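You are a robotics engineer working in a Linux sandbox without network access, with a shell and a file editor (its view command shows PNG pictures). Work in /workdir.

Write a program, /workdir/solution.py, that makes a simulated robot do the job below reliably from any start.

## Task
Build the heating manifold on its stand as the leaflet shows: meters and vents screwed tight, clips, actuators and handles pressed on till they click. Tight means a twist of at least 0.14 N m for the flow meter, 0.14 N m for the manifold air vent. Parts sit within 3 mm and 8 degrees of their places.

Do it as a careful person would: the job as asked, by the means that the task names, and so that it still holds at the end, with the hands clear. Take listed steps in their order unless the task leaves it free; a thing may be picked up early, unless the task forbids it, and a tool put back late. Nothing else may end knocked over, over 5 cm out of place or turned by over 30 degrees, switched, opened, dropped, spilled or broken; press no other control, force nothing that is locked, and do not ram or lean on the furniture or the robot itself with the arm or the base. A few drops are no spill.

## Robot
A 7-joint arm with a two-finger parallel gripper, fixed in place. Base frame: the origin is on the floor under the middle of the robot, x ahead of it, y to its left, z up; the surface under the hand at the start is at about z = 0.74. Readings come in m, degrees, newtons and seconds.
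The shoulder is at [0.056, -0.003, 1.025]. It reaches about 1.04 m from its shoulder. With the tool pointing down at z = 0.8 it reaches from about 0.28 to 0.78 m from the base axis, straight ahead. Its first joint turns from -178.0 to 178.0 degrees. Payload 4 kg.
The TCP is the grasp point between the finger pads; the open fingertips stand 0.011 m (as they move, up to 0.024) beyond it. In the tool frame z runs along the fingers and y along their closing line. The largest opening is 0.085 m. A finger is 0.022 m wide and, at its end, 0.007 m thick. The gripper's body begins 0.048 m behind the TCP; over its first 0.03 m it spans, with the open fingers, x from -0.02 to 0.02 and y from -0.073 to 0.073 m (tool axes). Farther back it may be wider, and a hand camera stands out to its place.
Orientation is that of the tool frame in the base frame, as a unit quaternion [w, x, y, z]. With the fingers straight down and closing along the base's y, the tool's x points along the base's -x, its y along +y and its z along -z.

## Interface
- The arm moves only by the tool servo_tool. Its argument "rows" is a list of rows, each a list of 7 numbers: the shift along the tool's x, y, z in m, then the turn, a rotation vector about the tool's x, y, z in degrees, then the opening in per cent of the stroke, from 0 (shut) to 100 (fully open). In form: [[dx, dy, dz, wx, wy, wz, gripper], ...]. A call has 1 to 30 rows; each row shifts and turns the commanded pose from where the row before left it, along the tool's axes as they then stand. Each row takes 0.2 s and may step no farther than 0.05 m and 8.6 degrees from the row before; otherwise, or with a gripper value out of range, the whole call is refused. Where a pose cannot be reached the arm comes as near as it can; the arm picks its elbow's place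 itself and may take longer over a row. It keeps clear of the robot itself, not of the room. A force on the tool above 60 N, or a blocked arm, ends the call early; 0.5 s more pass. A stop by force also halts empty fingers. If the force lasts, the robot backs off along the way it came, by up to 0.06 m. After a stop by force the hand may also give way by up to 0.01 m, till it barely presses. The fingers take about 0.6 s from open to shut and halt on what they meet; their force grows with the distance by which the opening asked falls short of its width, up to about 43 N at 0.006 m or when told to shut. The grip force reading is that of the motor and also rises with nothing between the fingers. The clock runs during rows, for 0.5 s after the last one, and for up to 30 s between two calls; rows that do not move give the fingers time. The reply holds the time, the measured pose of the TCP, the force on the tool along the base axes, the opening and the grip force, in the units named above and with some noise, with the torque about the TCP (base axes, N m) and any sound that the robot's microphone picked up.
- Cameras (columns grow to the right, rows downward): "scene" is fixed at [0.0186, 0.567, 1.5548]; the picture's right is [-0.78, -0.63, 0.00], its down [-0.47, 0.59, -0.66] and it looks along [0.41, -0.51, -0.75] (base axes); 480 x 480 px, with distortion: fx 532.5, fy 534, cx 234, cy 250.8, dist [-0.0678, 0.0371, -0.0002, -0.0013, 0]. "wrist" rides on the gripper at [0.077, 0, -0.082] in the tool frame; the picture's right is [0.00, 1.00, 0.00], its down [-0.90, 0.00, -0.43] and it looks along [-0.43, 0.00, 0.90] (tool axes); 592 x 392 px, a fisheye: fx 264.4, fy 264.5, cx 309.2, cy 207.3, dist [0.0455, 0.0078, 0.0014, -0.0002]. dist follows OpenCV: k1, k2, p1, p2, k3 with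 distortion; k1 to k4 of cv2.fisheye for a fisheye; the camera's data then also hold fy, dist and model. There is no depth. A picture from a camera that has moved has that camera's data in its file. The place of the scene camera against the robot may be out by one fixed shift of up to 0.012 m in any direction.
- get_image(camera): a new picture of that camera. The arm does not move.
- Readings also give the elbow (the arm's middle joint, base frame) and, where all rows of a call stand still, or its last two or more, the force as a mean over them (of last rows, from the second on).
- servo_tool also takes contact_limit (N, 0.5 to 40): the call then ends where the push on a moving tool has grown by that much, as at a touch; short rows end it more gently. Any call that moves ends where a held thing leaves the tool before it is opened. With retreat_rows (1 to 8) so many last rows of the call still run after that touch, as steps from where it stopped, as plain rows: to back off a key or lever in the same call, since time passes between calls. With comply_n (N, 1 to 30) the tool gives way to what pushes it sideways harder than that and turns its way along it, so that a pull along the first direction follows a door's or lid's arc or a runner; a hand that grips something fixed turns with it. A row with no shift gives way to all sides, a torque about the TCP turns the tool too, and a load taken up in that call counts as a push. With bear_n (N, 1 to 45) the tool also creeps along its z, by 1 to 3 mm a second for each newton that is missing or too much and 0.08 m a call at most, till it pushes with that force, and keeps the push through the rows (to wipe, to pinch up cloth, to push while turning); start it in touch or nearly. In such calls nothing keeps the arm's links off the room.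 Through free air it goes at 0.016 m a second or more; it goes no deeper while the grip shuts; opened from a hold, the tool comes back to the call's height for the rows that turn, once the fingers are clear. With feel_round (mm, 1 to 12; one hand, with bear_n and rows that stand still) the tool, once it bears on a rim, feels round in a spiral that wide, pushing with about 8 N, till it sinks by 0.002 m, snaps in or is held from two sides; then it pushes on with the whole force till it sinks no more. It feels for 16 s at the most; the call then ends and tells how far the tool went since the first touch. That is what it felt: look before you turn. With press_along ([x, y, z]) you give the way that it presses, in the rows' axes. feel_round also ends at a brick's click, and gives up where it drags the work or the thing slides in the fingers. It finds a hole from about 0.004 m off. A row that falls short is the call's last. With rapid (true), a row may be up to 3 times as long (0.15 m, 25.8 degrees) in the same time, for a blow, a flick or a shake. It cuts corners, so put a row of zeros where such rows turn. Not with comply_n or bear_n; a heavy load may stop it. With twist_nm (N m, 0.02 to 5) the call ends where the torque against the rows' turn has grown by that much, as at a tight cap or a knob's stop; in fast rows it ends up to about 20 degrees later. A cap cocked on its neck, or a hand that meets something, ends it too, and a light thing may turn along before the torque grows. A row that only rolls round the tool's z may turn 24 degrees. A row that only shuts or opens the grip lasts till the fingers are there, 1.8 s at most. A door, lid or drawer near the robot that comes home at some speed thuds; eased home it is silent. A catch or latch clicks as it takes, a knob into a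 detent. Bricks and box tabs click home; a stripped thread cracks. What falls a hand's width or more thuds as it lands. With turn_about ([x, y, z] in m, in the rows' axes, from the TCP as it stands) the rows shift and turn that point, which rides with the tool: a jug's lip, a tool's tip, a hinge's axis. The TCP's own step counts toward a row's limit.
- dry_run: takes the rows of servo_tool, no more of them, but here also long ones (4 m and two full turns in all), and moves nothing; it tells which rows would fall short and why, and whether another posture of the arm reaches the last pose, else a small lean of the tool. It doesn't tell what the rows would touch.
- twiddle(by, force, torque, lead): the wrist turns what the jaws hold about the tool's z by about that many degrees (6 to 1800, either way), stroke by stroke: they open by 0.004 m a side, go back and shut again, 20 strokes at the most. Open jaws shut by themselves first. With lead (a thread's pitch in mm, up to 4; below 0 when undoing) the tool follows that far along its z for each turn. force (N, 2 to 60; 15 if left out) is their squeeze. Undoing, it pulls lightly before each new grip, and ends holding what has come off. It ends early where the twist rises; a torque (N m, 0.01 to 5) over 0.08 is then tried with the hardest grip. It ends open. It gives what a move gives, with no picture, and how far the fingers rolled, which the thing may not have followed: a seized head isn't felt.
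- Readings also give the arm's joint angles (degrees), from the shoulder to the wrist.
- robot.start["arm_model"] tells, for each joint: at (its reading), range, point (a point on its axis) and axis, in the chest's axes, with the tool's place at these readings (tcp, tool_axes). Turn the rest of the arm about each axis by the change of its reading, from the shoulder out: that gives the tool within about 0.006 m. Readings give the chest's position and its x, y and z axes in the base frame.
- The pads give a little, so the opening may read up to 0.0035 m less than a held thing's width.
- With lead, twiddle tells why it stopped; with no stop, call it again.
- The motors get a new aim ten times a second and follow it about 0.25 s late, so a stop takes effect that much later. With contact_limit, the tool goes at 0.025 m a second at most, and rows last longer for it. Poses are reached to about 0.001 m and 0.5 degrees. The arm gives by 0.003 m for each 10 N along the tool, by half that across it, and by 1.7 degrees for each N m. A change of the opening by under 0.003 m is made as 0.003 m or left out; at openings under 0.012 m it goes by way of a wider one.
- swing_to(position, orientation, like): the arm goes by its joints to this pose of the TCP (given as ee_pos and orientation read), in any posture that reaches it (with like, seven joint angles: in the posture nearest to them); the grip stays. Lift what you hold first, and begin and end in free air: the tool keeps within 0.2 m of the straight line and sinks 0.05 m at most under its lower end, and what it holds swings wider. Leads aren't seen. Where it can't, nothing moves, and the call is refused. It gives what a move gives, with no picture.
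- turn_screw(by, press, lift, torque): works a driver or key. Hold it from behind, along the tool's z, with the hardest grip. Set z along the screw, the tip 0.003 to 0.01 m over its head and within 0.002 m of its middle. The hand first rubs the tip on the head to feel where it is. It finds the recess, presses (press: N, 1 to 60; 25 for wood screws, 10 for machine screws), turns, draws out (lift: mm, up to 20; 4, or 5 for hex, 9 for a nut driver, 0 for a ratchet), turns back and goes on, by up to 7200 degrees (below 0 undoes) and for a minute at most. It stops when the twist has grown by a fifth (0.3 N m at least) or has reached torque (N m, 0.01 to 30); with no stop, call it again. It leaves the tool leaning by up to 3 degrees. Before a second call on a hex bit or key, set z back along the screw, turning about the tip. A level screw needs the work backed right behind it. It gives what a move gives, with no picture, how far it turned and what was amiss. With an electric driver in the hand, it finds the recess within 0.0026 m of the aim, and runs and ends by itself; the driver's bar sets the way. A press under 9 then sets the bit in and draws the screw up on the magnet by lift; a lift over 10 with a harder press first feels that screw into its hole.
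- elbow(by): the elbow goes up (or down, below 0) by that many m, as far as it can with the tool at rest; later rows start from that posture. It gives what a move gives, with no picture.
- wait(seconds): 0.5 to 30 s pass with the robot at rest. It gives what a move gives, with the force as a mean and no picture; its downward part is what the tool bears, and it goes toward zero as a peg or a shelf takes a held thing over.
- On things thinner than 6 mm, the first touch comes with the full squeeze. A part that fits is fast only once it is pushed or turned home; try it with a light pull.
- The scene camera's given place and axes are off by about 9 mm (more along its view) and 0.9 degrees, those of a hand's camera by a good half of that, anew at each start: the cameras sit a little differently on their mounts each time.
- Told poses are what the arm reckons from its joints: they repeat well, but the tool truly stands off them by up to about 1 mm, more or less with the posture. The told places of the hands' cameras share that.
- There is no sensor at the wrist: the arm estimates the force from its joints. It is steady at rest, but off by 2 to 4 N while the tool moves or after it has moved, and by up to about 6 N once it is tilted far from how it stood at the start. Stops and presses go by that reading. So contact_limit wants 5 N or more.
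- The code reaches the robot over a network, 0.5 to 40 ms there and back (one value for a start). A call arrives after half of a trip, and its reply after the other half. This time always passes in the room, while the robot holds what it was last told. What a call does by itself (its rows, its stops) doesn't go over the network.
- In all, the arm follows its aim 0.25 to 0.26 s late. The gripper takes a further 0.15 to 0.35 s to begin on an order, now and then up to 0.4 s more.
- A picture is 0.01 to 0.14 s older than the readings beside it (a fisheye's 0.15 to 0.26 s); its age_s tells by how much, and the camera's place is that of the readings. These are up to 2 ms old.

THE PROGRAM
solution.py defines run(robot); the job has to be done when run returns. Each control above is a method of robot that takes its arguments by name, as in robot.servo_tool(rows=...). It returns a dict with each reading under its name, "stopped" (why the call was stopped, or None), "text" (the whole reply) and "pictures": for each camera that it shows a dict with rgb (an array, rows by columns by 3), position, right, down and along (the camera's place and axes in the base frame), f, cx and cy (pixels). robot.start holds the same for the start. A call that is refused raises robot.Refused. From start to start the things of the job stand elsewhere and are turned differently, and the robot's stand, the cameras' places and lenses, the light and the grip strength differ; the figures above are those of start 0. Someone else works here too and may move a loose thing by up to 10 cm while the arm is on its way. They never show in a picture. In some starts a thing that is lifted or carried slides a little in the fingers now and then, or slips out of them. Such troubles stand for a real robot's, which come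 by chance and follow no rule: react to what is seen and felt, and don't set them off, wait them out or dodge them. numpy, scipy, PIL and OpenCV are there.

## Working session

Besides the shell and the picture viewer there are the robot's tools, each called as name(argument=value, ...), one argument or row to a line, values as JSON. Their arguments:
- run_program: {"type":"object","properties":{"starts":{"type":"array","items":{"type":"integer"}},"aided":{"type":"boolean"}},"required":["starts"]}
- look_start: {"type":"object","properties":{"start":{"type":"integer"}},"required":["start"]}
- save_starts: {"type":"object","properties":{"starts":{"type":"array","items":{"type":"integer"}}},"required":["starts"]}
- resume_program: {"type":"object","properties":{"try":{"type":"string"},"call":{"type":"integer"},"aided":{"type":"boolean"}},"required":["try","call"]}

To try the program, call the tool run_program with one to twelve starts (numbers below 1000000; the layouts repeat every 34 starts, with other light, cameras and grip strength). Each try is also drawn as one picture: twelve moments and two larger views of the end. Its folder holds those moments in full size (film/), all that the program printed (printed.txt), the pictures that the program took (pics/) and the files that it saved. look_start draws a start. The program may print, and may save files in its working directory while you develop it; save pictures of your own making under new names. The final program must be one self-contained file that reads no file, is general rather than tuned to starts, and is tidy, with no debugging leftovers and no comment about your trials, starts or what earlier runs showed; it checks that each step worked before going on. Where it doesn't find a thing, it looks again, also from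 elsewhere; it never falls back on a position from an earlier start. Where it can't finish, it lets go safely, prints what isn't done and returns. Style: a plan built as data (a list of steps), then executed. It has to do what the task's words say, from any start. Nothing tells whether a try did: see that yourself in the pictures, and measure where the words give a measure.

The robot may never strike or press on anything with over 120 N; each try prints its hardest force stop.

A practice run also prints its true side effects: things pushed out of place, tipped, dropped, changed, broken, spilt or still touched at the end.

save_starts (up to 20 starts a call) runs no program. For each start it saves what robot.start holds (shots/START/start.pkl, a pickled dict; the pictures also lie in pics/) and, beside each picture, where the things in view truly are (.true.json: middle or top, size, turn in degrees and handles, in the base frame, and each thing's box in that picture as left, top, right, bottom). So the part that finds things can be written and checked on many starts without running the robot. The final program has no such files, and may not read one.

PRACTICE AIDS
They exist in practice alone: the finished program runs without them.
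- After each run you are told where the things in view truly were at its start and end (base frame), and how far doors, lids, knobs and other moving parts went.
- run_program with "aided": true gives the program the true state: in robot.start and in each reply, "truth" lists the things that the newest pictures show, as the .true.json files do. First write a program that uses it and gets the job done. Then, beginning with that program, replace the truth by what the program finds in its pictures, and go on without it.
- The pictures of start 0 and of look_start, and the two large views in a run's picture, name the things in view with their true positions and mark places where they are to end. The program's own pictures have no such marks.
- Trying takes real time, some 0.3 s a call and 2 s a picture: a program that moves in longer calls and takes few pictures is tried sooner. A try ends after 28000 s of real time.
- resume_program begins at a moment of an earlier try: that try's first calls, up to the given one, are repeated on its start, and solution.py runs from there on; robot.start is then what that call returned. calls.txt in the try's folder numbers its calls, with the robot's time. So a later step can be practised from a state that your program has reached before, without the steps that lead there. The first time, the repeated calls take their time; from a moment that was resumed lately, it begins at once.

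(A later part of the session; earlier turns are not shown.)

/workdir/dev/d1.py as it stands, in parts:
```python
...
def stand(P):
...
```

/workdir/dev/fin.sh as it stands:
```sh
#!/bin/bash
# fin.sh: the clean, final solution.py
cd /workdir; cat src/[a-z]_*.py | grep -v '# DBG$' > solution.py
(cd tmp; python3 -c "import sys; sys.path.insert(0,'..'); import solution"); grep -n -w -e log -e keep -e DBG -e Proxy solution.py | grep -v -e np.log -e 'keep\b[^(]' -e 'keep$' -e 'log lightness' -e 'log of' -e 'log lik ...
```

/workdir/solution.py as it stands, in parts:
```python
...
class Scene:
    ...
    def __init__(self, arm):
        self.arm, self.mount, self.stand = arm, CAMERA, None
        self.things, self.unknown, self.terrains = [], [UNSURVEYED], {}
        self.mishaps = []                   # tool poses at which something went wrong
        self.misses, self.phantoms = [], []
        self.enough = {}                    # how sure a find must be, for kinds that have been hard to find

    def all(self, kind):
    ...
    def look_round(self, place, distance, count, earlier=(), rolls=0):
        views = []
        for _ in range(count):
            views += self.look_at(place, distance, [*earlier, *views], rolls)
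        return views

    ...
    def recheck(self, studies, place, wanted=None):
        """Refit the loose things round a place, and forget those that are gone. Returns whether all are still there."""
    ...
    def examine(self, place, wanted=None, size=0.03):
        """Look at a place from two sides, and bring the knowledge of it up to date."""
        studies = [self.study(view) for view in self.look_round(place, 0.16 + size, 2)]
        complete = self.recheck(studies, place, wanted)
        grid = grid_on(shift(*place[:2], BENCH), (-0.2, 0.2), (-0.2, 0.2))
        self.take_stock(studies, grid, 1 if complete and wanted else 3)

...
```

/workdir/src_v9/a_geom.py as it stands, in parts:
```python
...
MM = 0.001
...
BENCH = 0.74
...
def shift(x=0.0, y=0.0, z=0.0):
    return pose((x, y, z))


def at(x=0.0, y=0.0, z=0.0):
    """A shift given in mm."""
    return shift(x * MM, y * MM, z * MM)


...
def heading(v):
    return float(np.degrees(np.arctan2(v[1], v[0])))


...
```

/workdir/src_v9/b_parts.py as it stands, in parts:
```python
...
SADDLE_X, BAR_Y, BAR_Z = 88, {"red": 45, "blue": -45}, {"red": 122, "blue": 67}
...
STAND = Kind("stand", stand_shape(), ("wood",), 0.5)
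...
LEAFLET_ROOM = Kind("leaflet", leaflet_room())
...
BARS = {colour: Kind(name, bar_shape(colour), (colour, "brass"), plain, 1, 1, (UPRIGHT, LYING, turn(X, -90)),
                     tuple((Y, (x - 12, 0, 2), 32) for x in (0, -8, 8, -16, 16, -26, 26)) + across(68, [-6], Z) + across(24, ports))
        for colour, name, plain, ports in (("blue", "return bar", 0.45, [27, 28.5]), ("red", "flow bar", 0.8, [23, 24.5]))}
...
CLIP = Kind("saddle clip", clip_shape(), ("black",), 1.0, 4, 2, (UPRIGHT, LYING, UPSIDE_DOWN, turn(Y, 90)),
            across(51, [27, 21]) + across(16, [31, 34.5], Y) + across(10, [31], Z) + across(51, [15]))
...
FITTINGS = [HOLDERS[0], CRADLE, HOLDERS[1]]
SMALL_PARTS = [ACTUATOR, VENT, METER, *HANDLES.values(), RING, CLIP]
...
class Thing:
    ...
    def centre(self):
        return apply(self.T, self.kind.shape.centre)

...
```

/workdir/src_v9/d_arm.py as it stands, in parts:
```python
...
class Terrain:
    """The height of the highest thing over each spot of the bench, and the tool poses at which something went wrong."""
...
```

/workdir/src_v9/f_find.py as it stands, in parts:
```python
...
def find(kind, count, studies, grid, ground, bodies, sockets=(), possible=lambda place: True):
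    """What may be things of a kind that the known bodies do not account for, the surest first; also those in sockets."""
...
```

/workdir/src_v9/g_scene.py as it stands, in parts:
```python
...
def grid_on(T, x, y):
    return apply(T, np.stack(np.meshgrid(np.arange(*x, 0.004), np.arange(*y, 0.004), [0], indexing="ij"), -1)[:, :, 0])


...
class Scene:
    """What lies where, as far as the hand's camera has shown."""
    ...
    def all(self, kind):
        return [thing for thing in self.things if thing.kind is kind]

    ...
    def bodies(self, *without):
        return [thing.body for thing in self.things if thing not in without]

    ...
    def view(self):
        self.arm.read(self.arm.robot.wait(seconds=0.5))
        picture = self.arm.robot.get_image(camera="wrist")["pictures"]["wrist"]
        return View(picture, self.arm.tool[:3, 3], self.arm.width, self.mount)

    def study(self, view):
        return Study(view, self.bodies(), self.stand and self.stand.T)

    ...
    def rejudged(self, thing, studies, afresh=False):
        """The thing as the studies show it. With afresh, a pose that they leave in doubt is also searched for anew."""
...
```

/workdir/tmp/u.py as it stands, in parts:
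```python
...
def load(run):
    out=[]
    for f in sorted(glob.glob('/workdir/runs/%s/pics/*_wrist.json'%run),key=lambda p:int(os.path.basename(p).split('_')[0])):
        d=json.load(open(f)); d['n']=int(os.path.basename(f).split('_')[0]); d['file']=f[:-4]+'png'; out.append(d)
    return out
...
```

```bash
cd /workdir && cat > tmp/z.py <<'E'
from tmp.u import *
import dev.lib as L
L.log=lambda *a:None
KINDS=[STAND,LEAFLET_ROOM,*BARS.values(),*FITTINGS,*SMALL_PARTS]
def kind_of(name,radius=None): return min([k for k in KINDS if k.name==name],key=lambda k:abs(k.shape.radius-(radius or 0)))
D={d['n']:d for d in load('048_start173')}
m,things=pickle.load(open('tmp/y.pkl','rb'))
sc=Scene(None); sc.mount=m; sc.things=[Thing(kind_of(n,r),T,loose=False) for n,r,T in things]; sc.stand=sc.things[0]
for c in BARS: sc.all(BARS[c])[0].T=sc.stand.T@at(0,BAR_Y[c],BAR_Z[c])
clip=sc.all(CLIP)[-1]; print('survey',np.round(clip.centre/MM,1),round(heading(clip.T[:3,0]),1))
def show(tag,t): print(tag,round(t.sure,2),round(t.seen,2),np.round(t.centre/MM,1),round(heading(t.T[:3,0]),1))
for ns in ((411,),(414,),(417,),(420,),(992,),(995,),(1002,),(411,414),(417,420),(411,414,417),(411,414,417,420),(944,947),(992,995)):
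    S=[sc.study(view(D[n],m)) for n in ns]
    show(str(ns),sc.rejudged(clip,S,True))
    if len(ns)>1:
        f=find(CLIP,1,S,grid_on(shift(*clip.centre[:2],BENCH),(-.2,.2),(-.2,.2)),Terrain([]),sc.bodies(clip),(),sc.over_bench)
        show('   find',f[0])
E
./py -m tmp.z
```

```text
survey [ 260.6 -172.1  748. ] -38.5
(411,) 0.13 0.74 [ 261.3 -172.5  748. ] -38.5
(414,) 0.29 0.74 [ 259.8 -173.5  748. ] -39.0
(417,) 1.11 0.84 [ 260.9 -171.2  748. ] -38.5
(420,) 0.31 1.05 [ 260.  -172.1  748. ] -39.5
(992,) 0.15 0.68 [ 261.8 -171.1  748. ] -41.3
(995,) 0.65 0.95 [ 260.7 -172.4  748. ] -38.4
(1002,) 0.75 0.78 [ 260.8 -171.1  748. ] -39.0
(411, 414) 0.21 1.48 [ 260.8 -172.4  748. ] -38.4
   find 0.21 1.48 [ 260.8 -172.4  748. ] -38.3
(417, 420) 0.65 1.88 [ 260.9 -171.1  748. ] -38.2
   find 0.65 1.88 [ 260.9 -171.1  748. ] -38.1
(411, 414, 417) 0.44 2.33 [ 260.7 -171.8  748. ] -38.4
   find 0.44 2.33 [ 260.7 -171.8  748. ] -38.4
(411, 414, 417, 420) 0.48 3.38 [ 260.5 -171.9  748. ] -39.0
   find 0.47 3.38 [ 260.5 -171.9  748. ] -39.0
(944, 947) 0.27 1.49 [ 260.6 -172.5  748. ] -38.6
   find 0.27 1.49 [ 260.6 -172.5  748. ] -38.6
(992, 995) 0.53 1.64 [ 261.  -172.1  748. ] -38.2
   find 0.52 1.64 [ 261.  -172.1  748. ] -38.2
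```

```bash
cd /workdir && cat > tmp/e.py <<'E'
from dev.ed import *
sub('g_scene','''        self.misses, self.phantoms = [], []
''','''        self.misses, self.phantoms = [], []
        self.in_vain = []                   # places, each with a view that did not show what was wanted there
''')
sub('g_scene','''        """Look at a place from two sides, and bring the knowledge of it up to date."""
        studies = [self.study(view) for view in self.look_round(place, 0.16 + size, 2)]
        complete = self.recheck(studies, place, wanted)
''','''        """Look at a place from two sides, other ones than were tried in vain, and bring the knowledge of it up to date."""
        tried = [view for there, view in self.in_vain if np.linalg.norm(there - place) < 0.02]
        studies = [self.study(view) for view in self.look_round(place, 0.16 + size, 2, tried)]
        complete = self.recheck(studies, place, wanted)
        if wanted and wanted not in self.things:
            self.in_vain = self.in_vain[-4:] + [(place, study.view) for study in studies]
''')
E
./py -m tmp.e && dev/fin.sh; diff solution_v9.py solution.py; grep -n "class Thing" -B2 -A22 solution.py; ./py -c "
import importlib.util,sys
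s=importlib.util.spec_from_file_location('sol','solution.py'); m=importlib.util.module_from_spec(s); sys.modules['sol']=m; s.loader.exec_module(m); print(m.run, len(m.STEPS))"
```

```text
2404 solution.py
1597a1598
>         self.in_vain = []                   # places, each with a view that did not show what was wanted there
1757,1758c1758,1760
<         """Look at a place from two sides, and bring the knowledge of it up to date."""
<         studies = [self.study(view) for view in self.look_round(place, 0.16 + size, 2)]
---
>         """Look at a place from two sides, other ones than were tried in vain, and bring the knowledge of it up to date."""
>         tried = [view for there, view in self.in_vain if np.linalg.norm(there - place) < 0.02]
>         studies = [self.study(view) for view in self.look_round(place, 0.16 + size, 2, tried)]
1759a1762,1763
>         if wanted and wanted not in self.things:
>             self.in_vain = self.in_vain[-4:] + [(place, study.view) for study in studies]
359-
360-@dataclass(eq=False)
361:class Thing:
362-    kind: Kind
363-    T: np.ndarray
364-    sure: float = 1
365-    seen: float = 1
366-    loose: bool = True
367-    tries: int = 0                      # how often it has been tried since it was last moved
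368-
369-    @property
370-    def body(self):
371-        return self.kind.shape, self.T
372-
373-    @property
374-    def centre(self):
375-        return apply(self.T, self.kind.shape.centre)
376-
377-    @property
378-    def on_bench(self):
379-        return self.centre[2] < BENCH + 0.055
380-
381-
382-# ---------------------------------------------------------------- pictures
383-
<function run at 0x7f04306fb880> 19
```

```bash
cd /workdir && cp solution.py solution_v10.py && rm -rf src_v10 && cp -r src src_v10; ls runs | grep -E "start(171|172|174|175|177|180|181|182)$"
```

```text
(no output)
```

run_program(
  starts=[173,171,172,174,175,177,180,181,182],
)

```text
start 173: the program ran to its end; ended at 2873 s after 1536 calls; force stops 0; side effects: none; picture: runs/049_start173/film.png
truly, at the start (base frame, m): flow bar middle [0.335, 0.142, 0.782], turned -90.0 degrees; return bar middle [0.335, -0.238, 0.782], turned -90.0 degrees; red lock ring middle [0.535, 0.243, 0.747], turned -87.0 degrees; red lock ring middle [0.395, 0.444, 0.747], turned -52.0 degrees; red lock ring middle [0.273, 0.042, 0.747], turned -9.0 degrees; saddle clip middle [0.348, 0.358, 0.748], turned -46.0 degrees; saddle clip middle [0.553, 0.4, 0.748], turned -95.0 degrees; saddle clip middle [0.466, -0.422, 0.748], turned -103.0 degrees; saddle clip middle [0.258, -0.172, 0.748], turned -162.0 degrees; flow meter middle [0.66, 0.129, 0.751], turned -3.0 degrees; valve actuator middle [0.619, -0.364, 0.76], turned -2.0 degrees; flow meter middle [0.675, 0.061, 0.751], turned -81.0 degrees; valve actuator middle [0.688, 0.001, 0.76], turned -82.0 degrees; flow meter middle [0.489, 0.148, 0.751], turned 124.0 degrees; valve actuator middle [0.586, -0.248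, 0.76], turned 1.0 degrees; manifold air vent middle [0.723, 0.213, 0.754], turned 65.0 degrees
truly, at the end (base frame, m): flow bar middle [0.57, -0.043, 0.857], turned -90.0 degrees; return bar middle [0.48, -0.044, 0.802], turned -90.0 degrees; red lock ring middle [0.571, 0.001, 0.909], turned -120.0 degrees; red lock ring middle [0.57, -0.099, 0.909], turned -112.0 degrees; red lock ring middle [0.57, -0.05, 0.909], turned -23.0 degrees; saddle clip middle [0.57, -0.138, 0.869], turned 90.0 degrees; saddle clip middle [0.57, 0.038, 0.869], turned 90.0 degrees; saddle clip middle [0.48, -0.138, 0.814], turned -90.0 degrees; saddle clip middle [0.48, 0.038, 0.814], turned -90.0 degrees; flow meter middle [0.57, -0.05, 0.91], turned 152.0 degrees; valve actuator middle [0.48, -0.1, 0.851], turned -113.0 degrees; flow meter middle [0.57, 0.0, 0.91], turned 0.0 degrees; valve actuator middle [0.48, 0.0, 0.851], turned -89.0 degrees; flow meter middle [0.57, -0.1, 0.91], turned 173.0 degrees; valve actuator middle [0.48, -0.05, 0.851], turned -52.0 degrees; manifold air vent middle [0.569, -0.178, 0.907], turned -128.0 degrees
The manifold is built.

start 171: the program ran to its end; ended at 3178 s after 1758 calls; force stops 0; side effects: none; picture: runs/049_start171/film.png
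truly, at the start (base frame, m): flow bar middle [0.335, 0.092, 0.782], turned -90.0 degrees; return bar middle [0.453, -0.157, 0.785], turned 2.0 degrees; red lock ring middle [0.535, 0.307, 0.747], turned 90.0 degrees; red lock ring middle [0.516, 0.048, 0.747], turned 83.0 degrees; red lock ring middle [0.503, 0.179, 0.747], turned 157.0 degrees; saddle clip middle [0.644, -0.05, 0.748], turned 53.0 degrees; saddle clip middle [0.415, 0.11, 0.748], turned -158.0 degrees; saddle clip middle [0.571, -0.338, 0.748], turned -102.0 degrees; saddle clip middle [0.357, -0.479, 0.748], turned 145.0 degrees; flow meter middle [0.384, 0.329, 0.751], turned 106.0 degrees; valve actuator middle [0.495, -0.363, 0.76], turned -40.0 degrees; flow meter middle [0.678, 0.065, 0.751], turned 6.0 degrees; valve actuator middle [0.672, -0.238, 0.76], turned 160.0 degrees; flow meter middle [0.677, -0.152, 0.751], turned -56.0 degrees; valve actuator middle [0.421, -0.265, 0.76], turned 25.0 degrees; manifold air vent middle [0.418, 0.017, 0.754], turned -54.0 degrees
truly, at the end (base frame, m): flow bar middle [0.57, -0.093, 0.857], turned -90.0 degrees; return bar middle [0.48, -0.093, 0.802], turned -90.0 degrees; red lock ring middle [0.569, -0.149, 0.909], turned 52.0 degrees; red lock ring middle [0.57, -0.099, 0.909], turned 61.0 degrees; red lock ring middle [0.569, -0.05, 0.909], turned 128.0 degrees; saddle clip middle [0.48, -0.012, 0.814], turned -90.0 degrees; saddle clip middle [0.57, -0.012, 0.869], turned 90.0 degrees; saddle clip middle [0.48, -0.188, 0.814], turned -90.0 degrees; saddle clip middle [0.57, -0.188, 0.869], turned -90.0 degrees; flow meter middle [0.57, -0.149, 0.91], turned 167.0 degrees; valve actuator middle [0.48, -0.149, 0.851], turned -126.0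 degrees; flow meter middle [0.57, -0.099, 0.91], turned -7.0 degrees; valve actuator middle [0.48, -0.099, 0.851], turned -113.0 degrees; flow meter middle [0.57, -0.049, 0.91], turned 172.0 degrees; valve actuator middle [0.48, -0.049, 0.851], turned -95.0 degrees; manifold air vent middle [0.48, -0.227, 0.852], turned -115.0 degrees
Setback: the fingers meet something
Setback: the held thing left the tool; the commanded pose is now the measured one
Setback: stopped in row 5: the held thing left the tool; the commanded pose is now the measured one
The manifold is built.

start 172: the program ran to its end; ended at 2923 s after 1580 calls; force stops 0; side effects: none; picture: runs/049_start172/film.png
truly, at the start (base frame, m): flow bar middle [0.335, 0.192, 0.782], turned -90.0 degrees; return bar middle [0.424, -0.008, 0.784], turned -5.0 degrees; red lock ring middle [0.673, 0.179, 0.747], turned -50.0 degrees; red lock ring middle [0.633, 0.038, 0.747], turned 86.0 degrees; red lock ring middle [0.513, 0.159, 0.747], turned -31.0 degrees; saddle clip middle [0.509, 0.261, 0.748], turned -48.0 degrees; saddle clip middle [0.531, 0.41, 0.748], turned 130.0 degrees; saddle clip middle [0.373, -0.477, 0.748], turned -159.0 degrees; saddle clip middle [0.568, -0.219, 0.748], turned -78.0 degrees; flow meter middle [0.42, 0.377, 0.751], turned 57.0 degrees; valve actuator middle [0.273, -0.3, 0.76], turned -167.0 degrees; flow meter middle [0.421, 0.165, 0.751], turned -111.0 degrees; valve actuator middle [0.681, -0.206, 0.76], turned -5.0 degrees; flow meter middle [0.417, 0.26, 0.751], turned 167.0 degrees; valve actuator middle [0.421, -0.158, 0.76], turned 114.0 degrees; manifold air vent middle [0.659, 0.271, 0.754], turned 49.0 degrees
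truly, at the end (base frame, m): flow bar middle [0.569, 0.007, 0.857], turned -90.0 degrees; return bar middle [0.48, 0.006, 0.802], turned -90.0 degrees; red lock ring middle [0.569, 0.0, 0.909], turned 174.0 degrees; red lock ring middle [0.569, 0.051, 0.909], turned 82.0 degrees; red lock ring middle [0.569, -0.05, 0.909], turned -37.0 degrees; saddle clip middle [0.48, 0.088, 0.814], turned 90.0 degrees; saddle clip middle [0.57, 0.088, 0.869], turned 90.0 degrees; saddle clip middle [0.57, -0.088, 0.869], turned -90.0 degrees; saddle clip middle [0.48, -0.088, 0.814], turned 90.0 degrees; flow meter middle [0.569, -0.049, 0.91], turned -173.0 degrees; valve actuator middle [0.48, 0.0, 0.851], turned 145.0 degrees; flow meter middle [0.569, 0.051, 0.91], turned 153.0 degrees; valve actuator middle [0.48, 0.05, 0.851], turned -52.0 degrees; flow meter middle [0.569, 0.001, 0.91], turned 166.0 degrees; valve actuator middle [0.48, -0.05, 0.851], turned -158.0 degrees; manifold air vent middle [0.48, -0.128, 0.852], turned -114.0 degrees
Setback: stopped in row 4: the held thing left the tool; the commanded pose is now the measured one
Setback: the held thing left the tool; the commanded pose is now the measured one
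Setback: stopped in row 5: the held thing left the tool; the commanded pose is now the measured one
Setback: stopped in row 6: the held thing left the tool; the commanded pose is now the measured one
The manifold is built.

start 174: the program ran to its end; ended at 3198 s after 1726 calls; force stops 0; side effects: none; picture: runs/049_start174/film.png
truly, at the start (base frame, m): flow bar middle [0.008, 0.471, 0.776], turned -41.0 degrees; return bar middle [0.37, 0.174, 0.782], turned -45.0 degrees; red lock ring middle [0.52, 0.477, 0.747], turned -151.0 degrees; red lock ring middle [0.301, 0.355, 0.747], turned 122.0 degrees; red lock ring middle [0.089, 0.586, 0.747], turned -75.0 degrees; saddle clip middle [-0.064, 0.706, 0.748], turned 0.0 degrees; saddle clip middle [0.05, 0.755, 0.748], turned -165.0 degrees; saddle clip middle [0.44, 0.021, 0.748], turned 48.0 degrees; saddle clip middle [0.536, 0.113, 0.748], turned 100.0 degrees; flow meter middle [0.285, 0.75, 0.751], turned 101.0 degrees; valve actuator middle [0.42, 0.221, 0.76], turned 138.0 degrees; flow meter middle [0.13, 0.54, 0.751], turned 137.0 degrees; valve actuator middle [0.684, 0.055, 0.76], turned 16.0 degrees; flow meter middle [0.365, 0.61, 0.751], turned 107.0 degrees; valve actuator middle [0.627, 0.215, 0.76], turned 154.0 degrees; manifold air vent middle [0.222, 0.586, 0.754], turned 88.0 degrees
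truly, at the end (base frame, m): flow bar middle [0.398, 0.479, 0.857], turned -45.0 degrees; return bar middle [0.335, 0.415, 0.802], turned -45.0 degrees; red lock ring middle [0.366, 0.51, 0.909], turned -54.0 degrees; red lock ring middle [0.403, 0.474, 0.909], turned 8.0 degrees; red lock ring middle [0.438, 0.438, 0.909], turned -112.0 degrees; saddle clip middle [0.341, 0.536, 0.869], turned -45.0 degrees; saddle clip middle [0.277, 0.472, 0.814], turned -45.0 degrees; saddle clip middle [0.465, 0.412, 0.869], turned 135.0 degrees; saddle clip middle [0.402, 0.348, 0.814], turned 135.0 degrees; flow meter middle [0.438, 0.439, 0.91], turned -129.0 degrees; valve actuator middle [0.304, 0.446, 0.851], turned -60.0 degrees; flow meter middle [0.367, 0.509, 0.91], turned 70.0 degrees; valve actuator middle [0.375, 0.375, 0.851], turned 126.0 degrees; flow meter middle [0.402, 0.474, 0.91], turned -151.0 degrees; valve actuator middle [0.34, 0.41, 0.851], turned -30.0 degrees; manifold air vent middle [0.493, 0.384, 0.907], turned 150.0 degrees
Setback: the held thing left the tool; the commanded pose is now the measured one
Setback: something is in the way on the bench
The manifold is built.

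start 175: the program ran to its end; ended at 2907 s after 1542 calls; force stops 0; side effects: none; picture: runs/049_start175/film.png
truly, at the start (base frame, m): flow bar middle [0.285, 0.392, 0.782], turned -90.0 degrees; return bar middle [0.488, 0.034, 0.776], turned 171.0 degrees; red lock ring middle [0.489, 0.596, 0.747], turned -118.0 degrees; red lock ring middle [0.548, 0.737, 0.747], turned -45.0 degrees; red lock ring middle [0.358, 0.298, 0.747], turned -16.0 degrees; saddle clip middle [0.339, 0.43, 0.748], turned -179.0 degrees; saddle clip middle [0.215, 0.325, 0.748], turned 13.0 degrees; saddle clip middle [0.418, -0.16, 0.748], turned 77.0 degrees; saddle clip middle [0.422, -0.279, 0.748], turned -8.0 degrees; flow meter middle [0.635, 0.441, 0.751], turned 19.0 degrees; valve actuator middle [0.499, -0.269, 0.76], turned 163.0 degrees; flow meter middle [0.508, 0.444, 0.751], turned -166.0 degrees; valve actuator middle [0.735, -0.082, 0.76], turned 180.0 degrees; flow meter middle [0.393, 0.408, 0.751], turned -1.0 degrees; valve actuator middle [0.36, -0.063, 0.76], turned 107.0 degrees; manifold air vent middle [0.691, 0.545, 0.754], turned 63.0 degrees
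truly, at the end (base frame, m): flow bar middle [0.519, 0.206, 0.857], turned -90.0 degrees; return bar middle [0.43, 0.207, 0.802], turned -90.0 degrees; red lock ring middle [0.519, 0.2, 0.909], turned -141.0 degrees; red lock ring middle [0.52, 0.15, 0.909], turned -171.0 degrees; red lock ring middle [0.52, 0.25, 0.909], turned -167.0 degrees; saddle clip middle [0.43, 0.288, 0.814], turned 90.0 degrees; saddle clip middle [0.52, 0.288, 0.869], turned 90.0 degrees; saddle clip middle [0.43, 0.112, 0.814], turned 90.0 degrees; saddle clip middle [0.52, 0.112, 0.869], turned 90.0 degrees; flow meter middle [0.519, 0.15, 0.91], turned -161.0 degrees; valve actuator middle [0.43, 0.151, 0.851], turned 120.0 degrees; flow meter middle [0.519, 0.25, 0.91], turned 30.0 degrees; valve actuator middle [0.43, 0.201, 0.851], turned -30.0 degrees; flow meter middle [0.519, 0.2, 0.91], turned -143.0 degrees; valve actuator middle [0.43, 0.251, 0.851], turned 105.0 degrees; manifold air vent middle [0.52, 0.072, 0.907], turned -73.0 degrees
The manifold is built.

start 177: the program ran to its end; ended at 3072 s after 1607 calls; force stops 0; side effects: none; picture: runs/049_start177/film.png
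truly, at the start (base frame, m): flow bar middle [0.449, 0.08, 0.785], turned -168.0 degrees; return bar middle [0.335, -0.138, 0.782], turned -90.0 degrees; red lock ring middle [0.57, 0.426, 0.747], turned 56.0 degrees; red lock ring middle [0.539, 0.188, 0.747], turned -81.0 degrees; red lock ring middle [0.277, 0.248, 0.747], turned -15.0 degrees; saddle clip middle [0.496, 0.559, 0.748], turned -1.0 degrees; saddle clip middle [0.462, 0.27, 0.748], turned 92.0 degrees; saddle clip middle [0.622, -0.172, 0.748], turned 77.0 degrees; saddle clip middle [0.425, -0.216, 0.748], turned 60.0 degrees; flow meter middle [0.453, 0.186, 0.754], turned 19.0 degrees; valve actuator middle [0.678, 0.111, 0.76], turned 94.0 degrees; flow meter middle [0.643, 0.362, 0.751], turned 123.0 degrees; valve actuator middle [0.657, -0.333, 0.76], turned -71.0 degrees; flow meter middle [0.63, -0.057, 0.753], turned -140.0 degrees; valve actuator middle [0.549, -0.122, 0.76], turned 172.0 degrees; manifold air vent middle [0.421, 0.449, 0.754], turned 42.0 degrees
truly, at the end (base frame, m): flow bar middle [0.57, 0.057, 0.857], turned -90.0 degrees; return bar middle [0.48, 0.057, 0.802], turned -90.0 degrees; red lock ring middle [0.569, 0.101, 0.909], turned 31.0 degrees; red lock ring middle [0.57, 0.001, 0.909], turned -98.0 degrees; red lock ring middle [0.57, 0.051, 0.909], turned -7.0 degrees; saddle clip middle [0.57, -0.038, 0.869], turned 90.0 degrees; saddle clip middle [0.48, 0.138, 0.814], turned 90.0 degrees; saddle clip middle [0.57, 0.138, 0.869], turned -90.0 degrees; saddle clip middle [0.48, -0.038, 0.814], turned -90.0 degrees; flow meter middle [0.57, 0.001, 0.91], turned 171.0 degrees; valve actuator middle [0.48, 0.1, 0.851], turned 105.0 degrees; flow meter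 middle [0.569, 0.101, 0.91], turned 15.0 degrees; valve actuator middle [0.48, 0.0, 0.851], turned -83.0 degrees; flow meter middle [0.57, 0.051, 0.91], turned 164.0 degrees; valve actuator middle [0.48, 0.05, 0.851], turned -52.0 degrees; manifold air vent middle [0.57, -0.077, 0.907], turned -116.0 degrees
The manifold is built.

start 180: the program ran to its end; ended at 1599 s after 978 calls; force stops 0; side effects: none; picture: runs/049_start180/film.png
truly, at the start (base frame, m): flow bar middle [0.385, 0.292, 0.782], turned -90.0 degrees; return bar middle [0.385, -0.088, 0.782], turned -90.0 degrees; red lock ring middle [0.707, 0.432, 0.747], turned -143.0 degrees; red lock ring middle [0.558, 0.256, 0.747], turned -164.0 degrees; red lock ring middle [0.421, 0.478, 0.747], turned 175.0 degrees; saddle clip middle [0.364, 0.096, 0.748], turned 173.0 degrees; saddle clip middle [0.681, 0.072, 0.748], turned 171.0 degrees; saddle clip middle [0.629, -0.215, 0.748], turned 179.0 degrees; saddle clip middle [0.71, -0.126, 0.748], turned -51.0 degrees; flow meter middle [0.565, 0.388, 0.751], turned 113.0 degrees; valve actuator middle [0.46, 0.031, 0.76], turned 160.0 degrees; flow meter middle [0.689, 0.351, 0.751], turned 44.0 degrees; valve actuator middle [0.509, -0.221, 0.76], turned 57.0 degrees; flow meter middle [0.47, 0.278, 0.751], turned -16.0 degrees; valve actuator middle [0.686, -0.023, 0.76], turned -14.0 degrees; manifold air vent middle [0.48, 0.44, 0.754], turned -152.0 degrees
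truly, at the end (base frame, m): flow bar middle [0.62, 0.107, 0.857], turned -90.0 degrees; return bar middle [0.531, 0.107, 0.802], turned -90.0 degrees; red lock ring middle [0.707, 0.432, 0.747], turned -143.0 degrees; red lock ring middle [0.455, -0.3, 0.747], turned 126.0 degrees; red lock ring middle [0.421, 0.478, 0.747], turned 175.0 degrees; saddle clip middle [0.62, 0.012, 0.869], turned -90.0 degrees; saddle clip middle [0.53, 0.188, 0.814], turned -90.0 degrees; saddle clip middle [0.62, 0.188, 0.869], turned -90.0 degrees; saddle clip middle [0.53, 0.012, 0.814], turned 90.0 degrees; flow meter middle [0.565, 0.388, 0.751], turned 113.0 degrees; valve actuator middle [0.454, -0.381, 0.765], turned 90.0 degrees; flow meter middle [0.689, 0.351, 0.751], turned 44.0 degrees; valve actuator middle [0.509, -0.221, 0.76], turned 57.0 degrees; flow meter middle [0.47, 0.278, 0.751], turned -16.0 degrees; valve actuator middle [0.686, -0.023, 0.76], turned -14.0 degrees; manifold air vent middle [0.48, 0.44, 0.754], turned -152.0 degrees
Setback: the held thing left the tool; the commanded pose is now the measured one
Setback: no blue handle can be brought to its place
Setback: no blue handle can be brought to its place
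Setback: no blue handle can be brought to its place
Setback: no blue handle can be brought to its place
Setback: no blue handle can be brought to its place
Setback: no blue handle can be brought to its place
Setback: no blue handle can be brought to its place
Setback: no blue handle can be brought to its place
Setback: no blue handle can be brought to its place
Setback: no blue handle can be brought to its place
Setback: no blue handle can be brought to its place
Setback: no blue handle can be brought to its place
Not done: blue handle, flow meter, flow meter, flow meter, lock ring, lock ring, lock ring, air vent, air vent, actuator, actuator, actuator

start 181: the program ran to its end; ended at 3182 s after 1720 calls; force stops 0; side effects: none; picture: runs/049_start181/film.png
truly, at the start (base frame, m): flow bar middle [0.335, 0.042, 0.782], turned -90.0 degrees; return bar middle [0.41, -0.191, 0.782], turned 174.0 degrees; red lock ring middle [0.512, 0.347, 0.747], turned -96.0 degrees; red lock ring middle [0.39, 0.307, 0.747], turned -117.0 degrees; red lock ring middle [0.808, 0.127, 0.747], turned 28.0 degrees; saddle clip middle [0.403, -0.116, 0.748], turned -130.0 degrees; saddle clip middle [0.438, 0.059, 0.748], turned 44.0 degrees; saddle clip middle [0.279, -0.114, 0.748], turned 5.0 degrees; saddle clip middle [0.36, -0.558, 0.748], turned 2.0 degrees; flow meter middle [0.518, 0.015, 0.751], turned -70.0 degrees; valve actuator middle [0.656, -0.077, 0.76], turned 74.0 degrees; flow meter middle [0.399, -0.031, 0.751], turned 54.0 degrees; valve actuator middle [0.597, -0.3, 0.76], turned 1.0 degrees; flow meter middle [0.681, 0.095, 0.751], turned 109.0 degrees; valve actuator middle [0.401, -0.477, 0.76], turned 45.0 degrees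; manifold air vent middle [0.542, 0.264, 0.754], turned -152.0 degrees
truly, at the end (base frame, m): flow bar middle [0.57, -0.143, 0.857], turned -90.0 degrees; return bar middle [0.48, -0.144, 0.802], turned -90.0 degrees; red lock ring middle [0.571, -0.199, 0.909], turned -159.0 degrees; red lock ring middle [0.571, -0.149, 0.909], turned -178.0 degrees; red lock ring middle [0.57, -0.1, 0.909], turned -37.0 degrees; saddle clip middle [0.48, -0.062, 0.814], turned -90.0 degrees; saddle clip middle [0.57, -0.062, 0.869], turned 90.0 degrees; saddle clip middle [0.48, -0.238, 0.814], turned -90.0 degrees; saddle clip middle [0.57, -0.238, 0.869], turned -90.0 degrees; flow meter middle [0.57, -0.149, 0.91], turned 171.0 degrees; valve actuator middle [0.48, -0.1, 0.851], turned 0.0 degrees; flow meter middle [0.57, -0.099, 0.91], turned -14.0 degrees; valve actuator middle [0.48, -0.15, 0.851], turned -98.0 degrees; flow meter middle [0.57, -0.199, 0.91], turned 151.0 degrees; valve actuator middle [0.48, -0.2, 0.851], turned -105.0 degrees; manifold air vent middle [0.48, -0.278, 0.852], turned -141.0 degrees
The manifold is built.

start 182: the program ran to its end; ended at 3631 s after 2007 calls; force stops 0; side effects: pressed on the robot itself with the arm or base; picture: runs/049_start182/film.png
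truly, at the start (base frame, m): flow bar middle [0.101, 0.443, 0.782], turned -45.0 degrees; return bar middle [0.463, 0.154, 0.776], turned -58.0 degrees; red lock ring middle [0.145, 0.53, 0.747], turned -150.0 degrees; red lock ring middle [0.171, 0.676, 0.747], turned -141.0 degrees; red lock ring middle [0.247, 0.531, 0.747], turned -178.0 degrees; saddle clip middle [-0.016, 0.661, 0.748], turned 173.0 degrees; saddle clip middle [0.346, 0.651, 0.748], turned -164.0 degrees; saddle clip middle [0.402, 0.574, 0.748], turned 6.0 degrees; saddle clip middle [0.817, 0.261, 0.748], turned 56.0 degrees; flow meter middle [0.164, 0.744, 0.751], turned -41.0 degrees; valve actuator middle [0.566, 0.431, 0.76], turned 16.0 degrees; flow meter middle [0.057, 0.726, 0.751], turned 8.0 degrees; valve actuator middle [0.719, 0.08, 0.76], turned -170.0 degrees; flow meter middle [0.277, 0.726, 0.751], turned -178.0 degrees; valve actuator middle [0.488, 0.334, 0.76], turned 155.0 degrees; manifold air vent middle [0.243, 0.3, 0.754], turned 139.0 degrees
truly, at the end (base frame, m): flow bar middle [0.398, 0.479, 0.857], turned -45.0 degrees; return bar middle [0.335, 0.414, 0.802], turned -45.0 degrees; red lock ring middle [0.367, 0.51, 0.909], turned -142.0 degrees; red lock ring middle [0.403, 0.474, 0.909], turned -161.0 degrees; red lock ring middle [0.438, 0.439, 0.909], turned -171.0 degrees; saddle clip middle [0.341, 0.536, 0.869], turned -45.0 degrees; saddle clip middle [0.277, 0.472, 0.814], turned 135.0 degrees; saddle clip middle [0.402, 0.348, 0.814], turned -45.0 degrees; saddle clip middle [0.465, 0.412, 0.869], turned 135.0 degrees; flow meter middle [0.403, 0.474, 0.91], turned -147.0 degrees; valve actuator middle [0.304, 0.445, 0.851], turned -8.0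 degrees; flow meter middle [0.438, 0.439, 0.91], turned 171.0 degrees; valve actuator middle [0.375, 0.374, 0.851], turned 133.0 degrees; flow meter middle [0.367, 0.509, 0.91], turned 76.0 degrees; valve actuator middle [0.34, 0.41, 0.851], turned -53.0 degrees; manifold air vent middle [0.43, 0.319, 0.852], turned -54.0 degrees
Setback: stopped in row 4: the held thing left the tool; the commanded pose is now the measured one
Setback: stopped in row 4: the held thing left the tool; the commanded pose is now the measured one
Setback: the arm was blocked (forearm on the robot's body); the commanded pose is now the measured one
Setback: the fingers did not close well on the lock ring
Setback: the held thing left the tool; the commanded pose is now the measured one
The manifold is built.
```

```bash
cd /workdir; ./py -m tmp.v2 049_start180 600 1000; tail -5 runs/049_start180/calls.txt; ls runs/049_start182/film
```

```text
[(603, 647, -157, 945), (606, 574, -61, 928), (611, 576, -207, 912), (623, 576, -206, 863), (630, 620, 112, 1022), (654, 405, -442, 936), (657, 301, -383, 918), (661, 371, -404, 925), (671, 371, -405, 876), (679, 350, -490, 812), (690, 414, -417, 945), (693, 492, -338, 928), (697, 377, -445, 913), (704, 377, -445, 863), (711, 620, -64, 1021), (731, 489, -66, 931), (734, 503, 39, 917), (737, 497, 31, 945), (740, 402, 103, 925), (747, 350, 81, 844), (759, 350, 80, 794), (767, 446, -345, 918), (780, 507, -34, 932), (784, 414, -105, 912), (787, 515, -65, 935), (790, 525, -181, 912), (795, 508, -168, 879), (803, 509, -168, 829), (809, 535, -210, 864), (826, 488, -65, 932), (829, 501, 39, 917), (833, 507, -34, 931), (836, 414, -104, 912), (839, 489, -65, 932), (842, 489, 52, 913), (845, 502, -16, 932), (848, 431, -110, 915), (851, 502, -52, 931), (854, 413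, 36, 912), (857, 489, -1, 931), (860, 502, -108, 917), (863, 548, -158, 930), (867, 606, -66, 915), (872, 539, -201, 893), (884, 539, -200, 844), (889, 636, -103, 879), (902, 607, -120, 930), (905, 535, -214, 913), (910, 561, -147, 925), (923, 561, -147, 876), (934, 550, -250, 801), (949, 614, -175, 932), (954, 646, -65, 918), (960, 575, -205, 895), (967, 575, -205, 845), (975, 697, 232, 1017), (999, 502, -52, 931)]
972 1593.6 s wait
973 1593.6 s get_image
974 1597.6 s swing_to
975 1598.6 s wait
976 1598.6 s get_image
00_0s.png
01_75s.png
02_162s.png
03_325s.png
04_635s.png
05_884s.png
06_1206s.png
07_1484s.png
08_2082s.png
09_2843s.png
10_3186s.png
11_3631s.png
```

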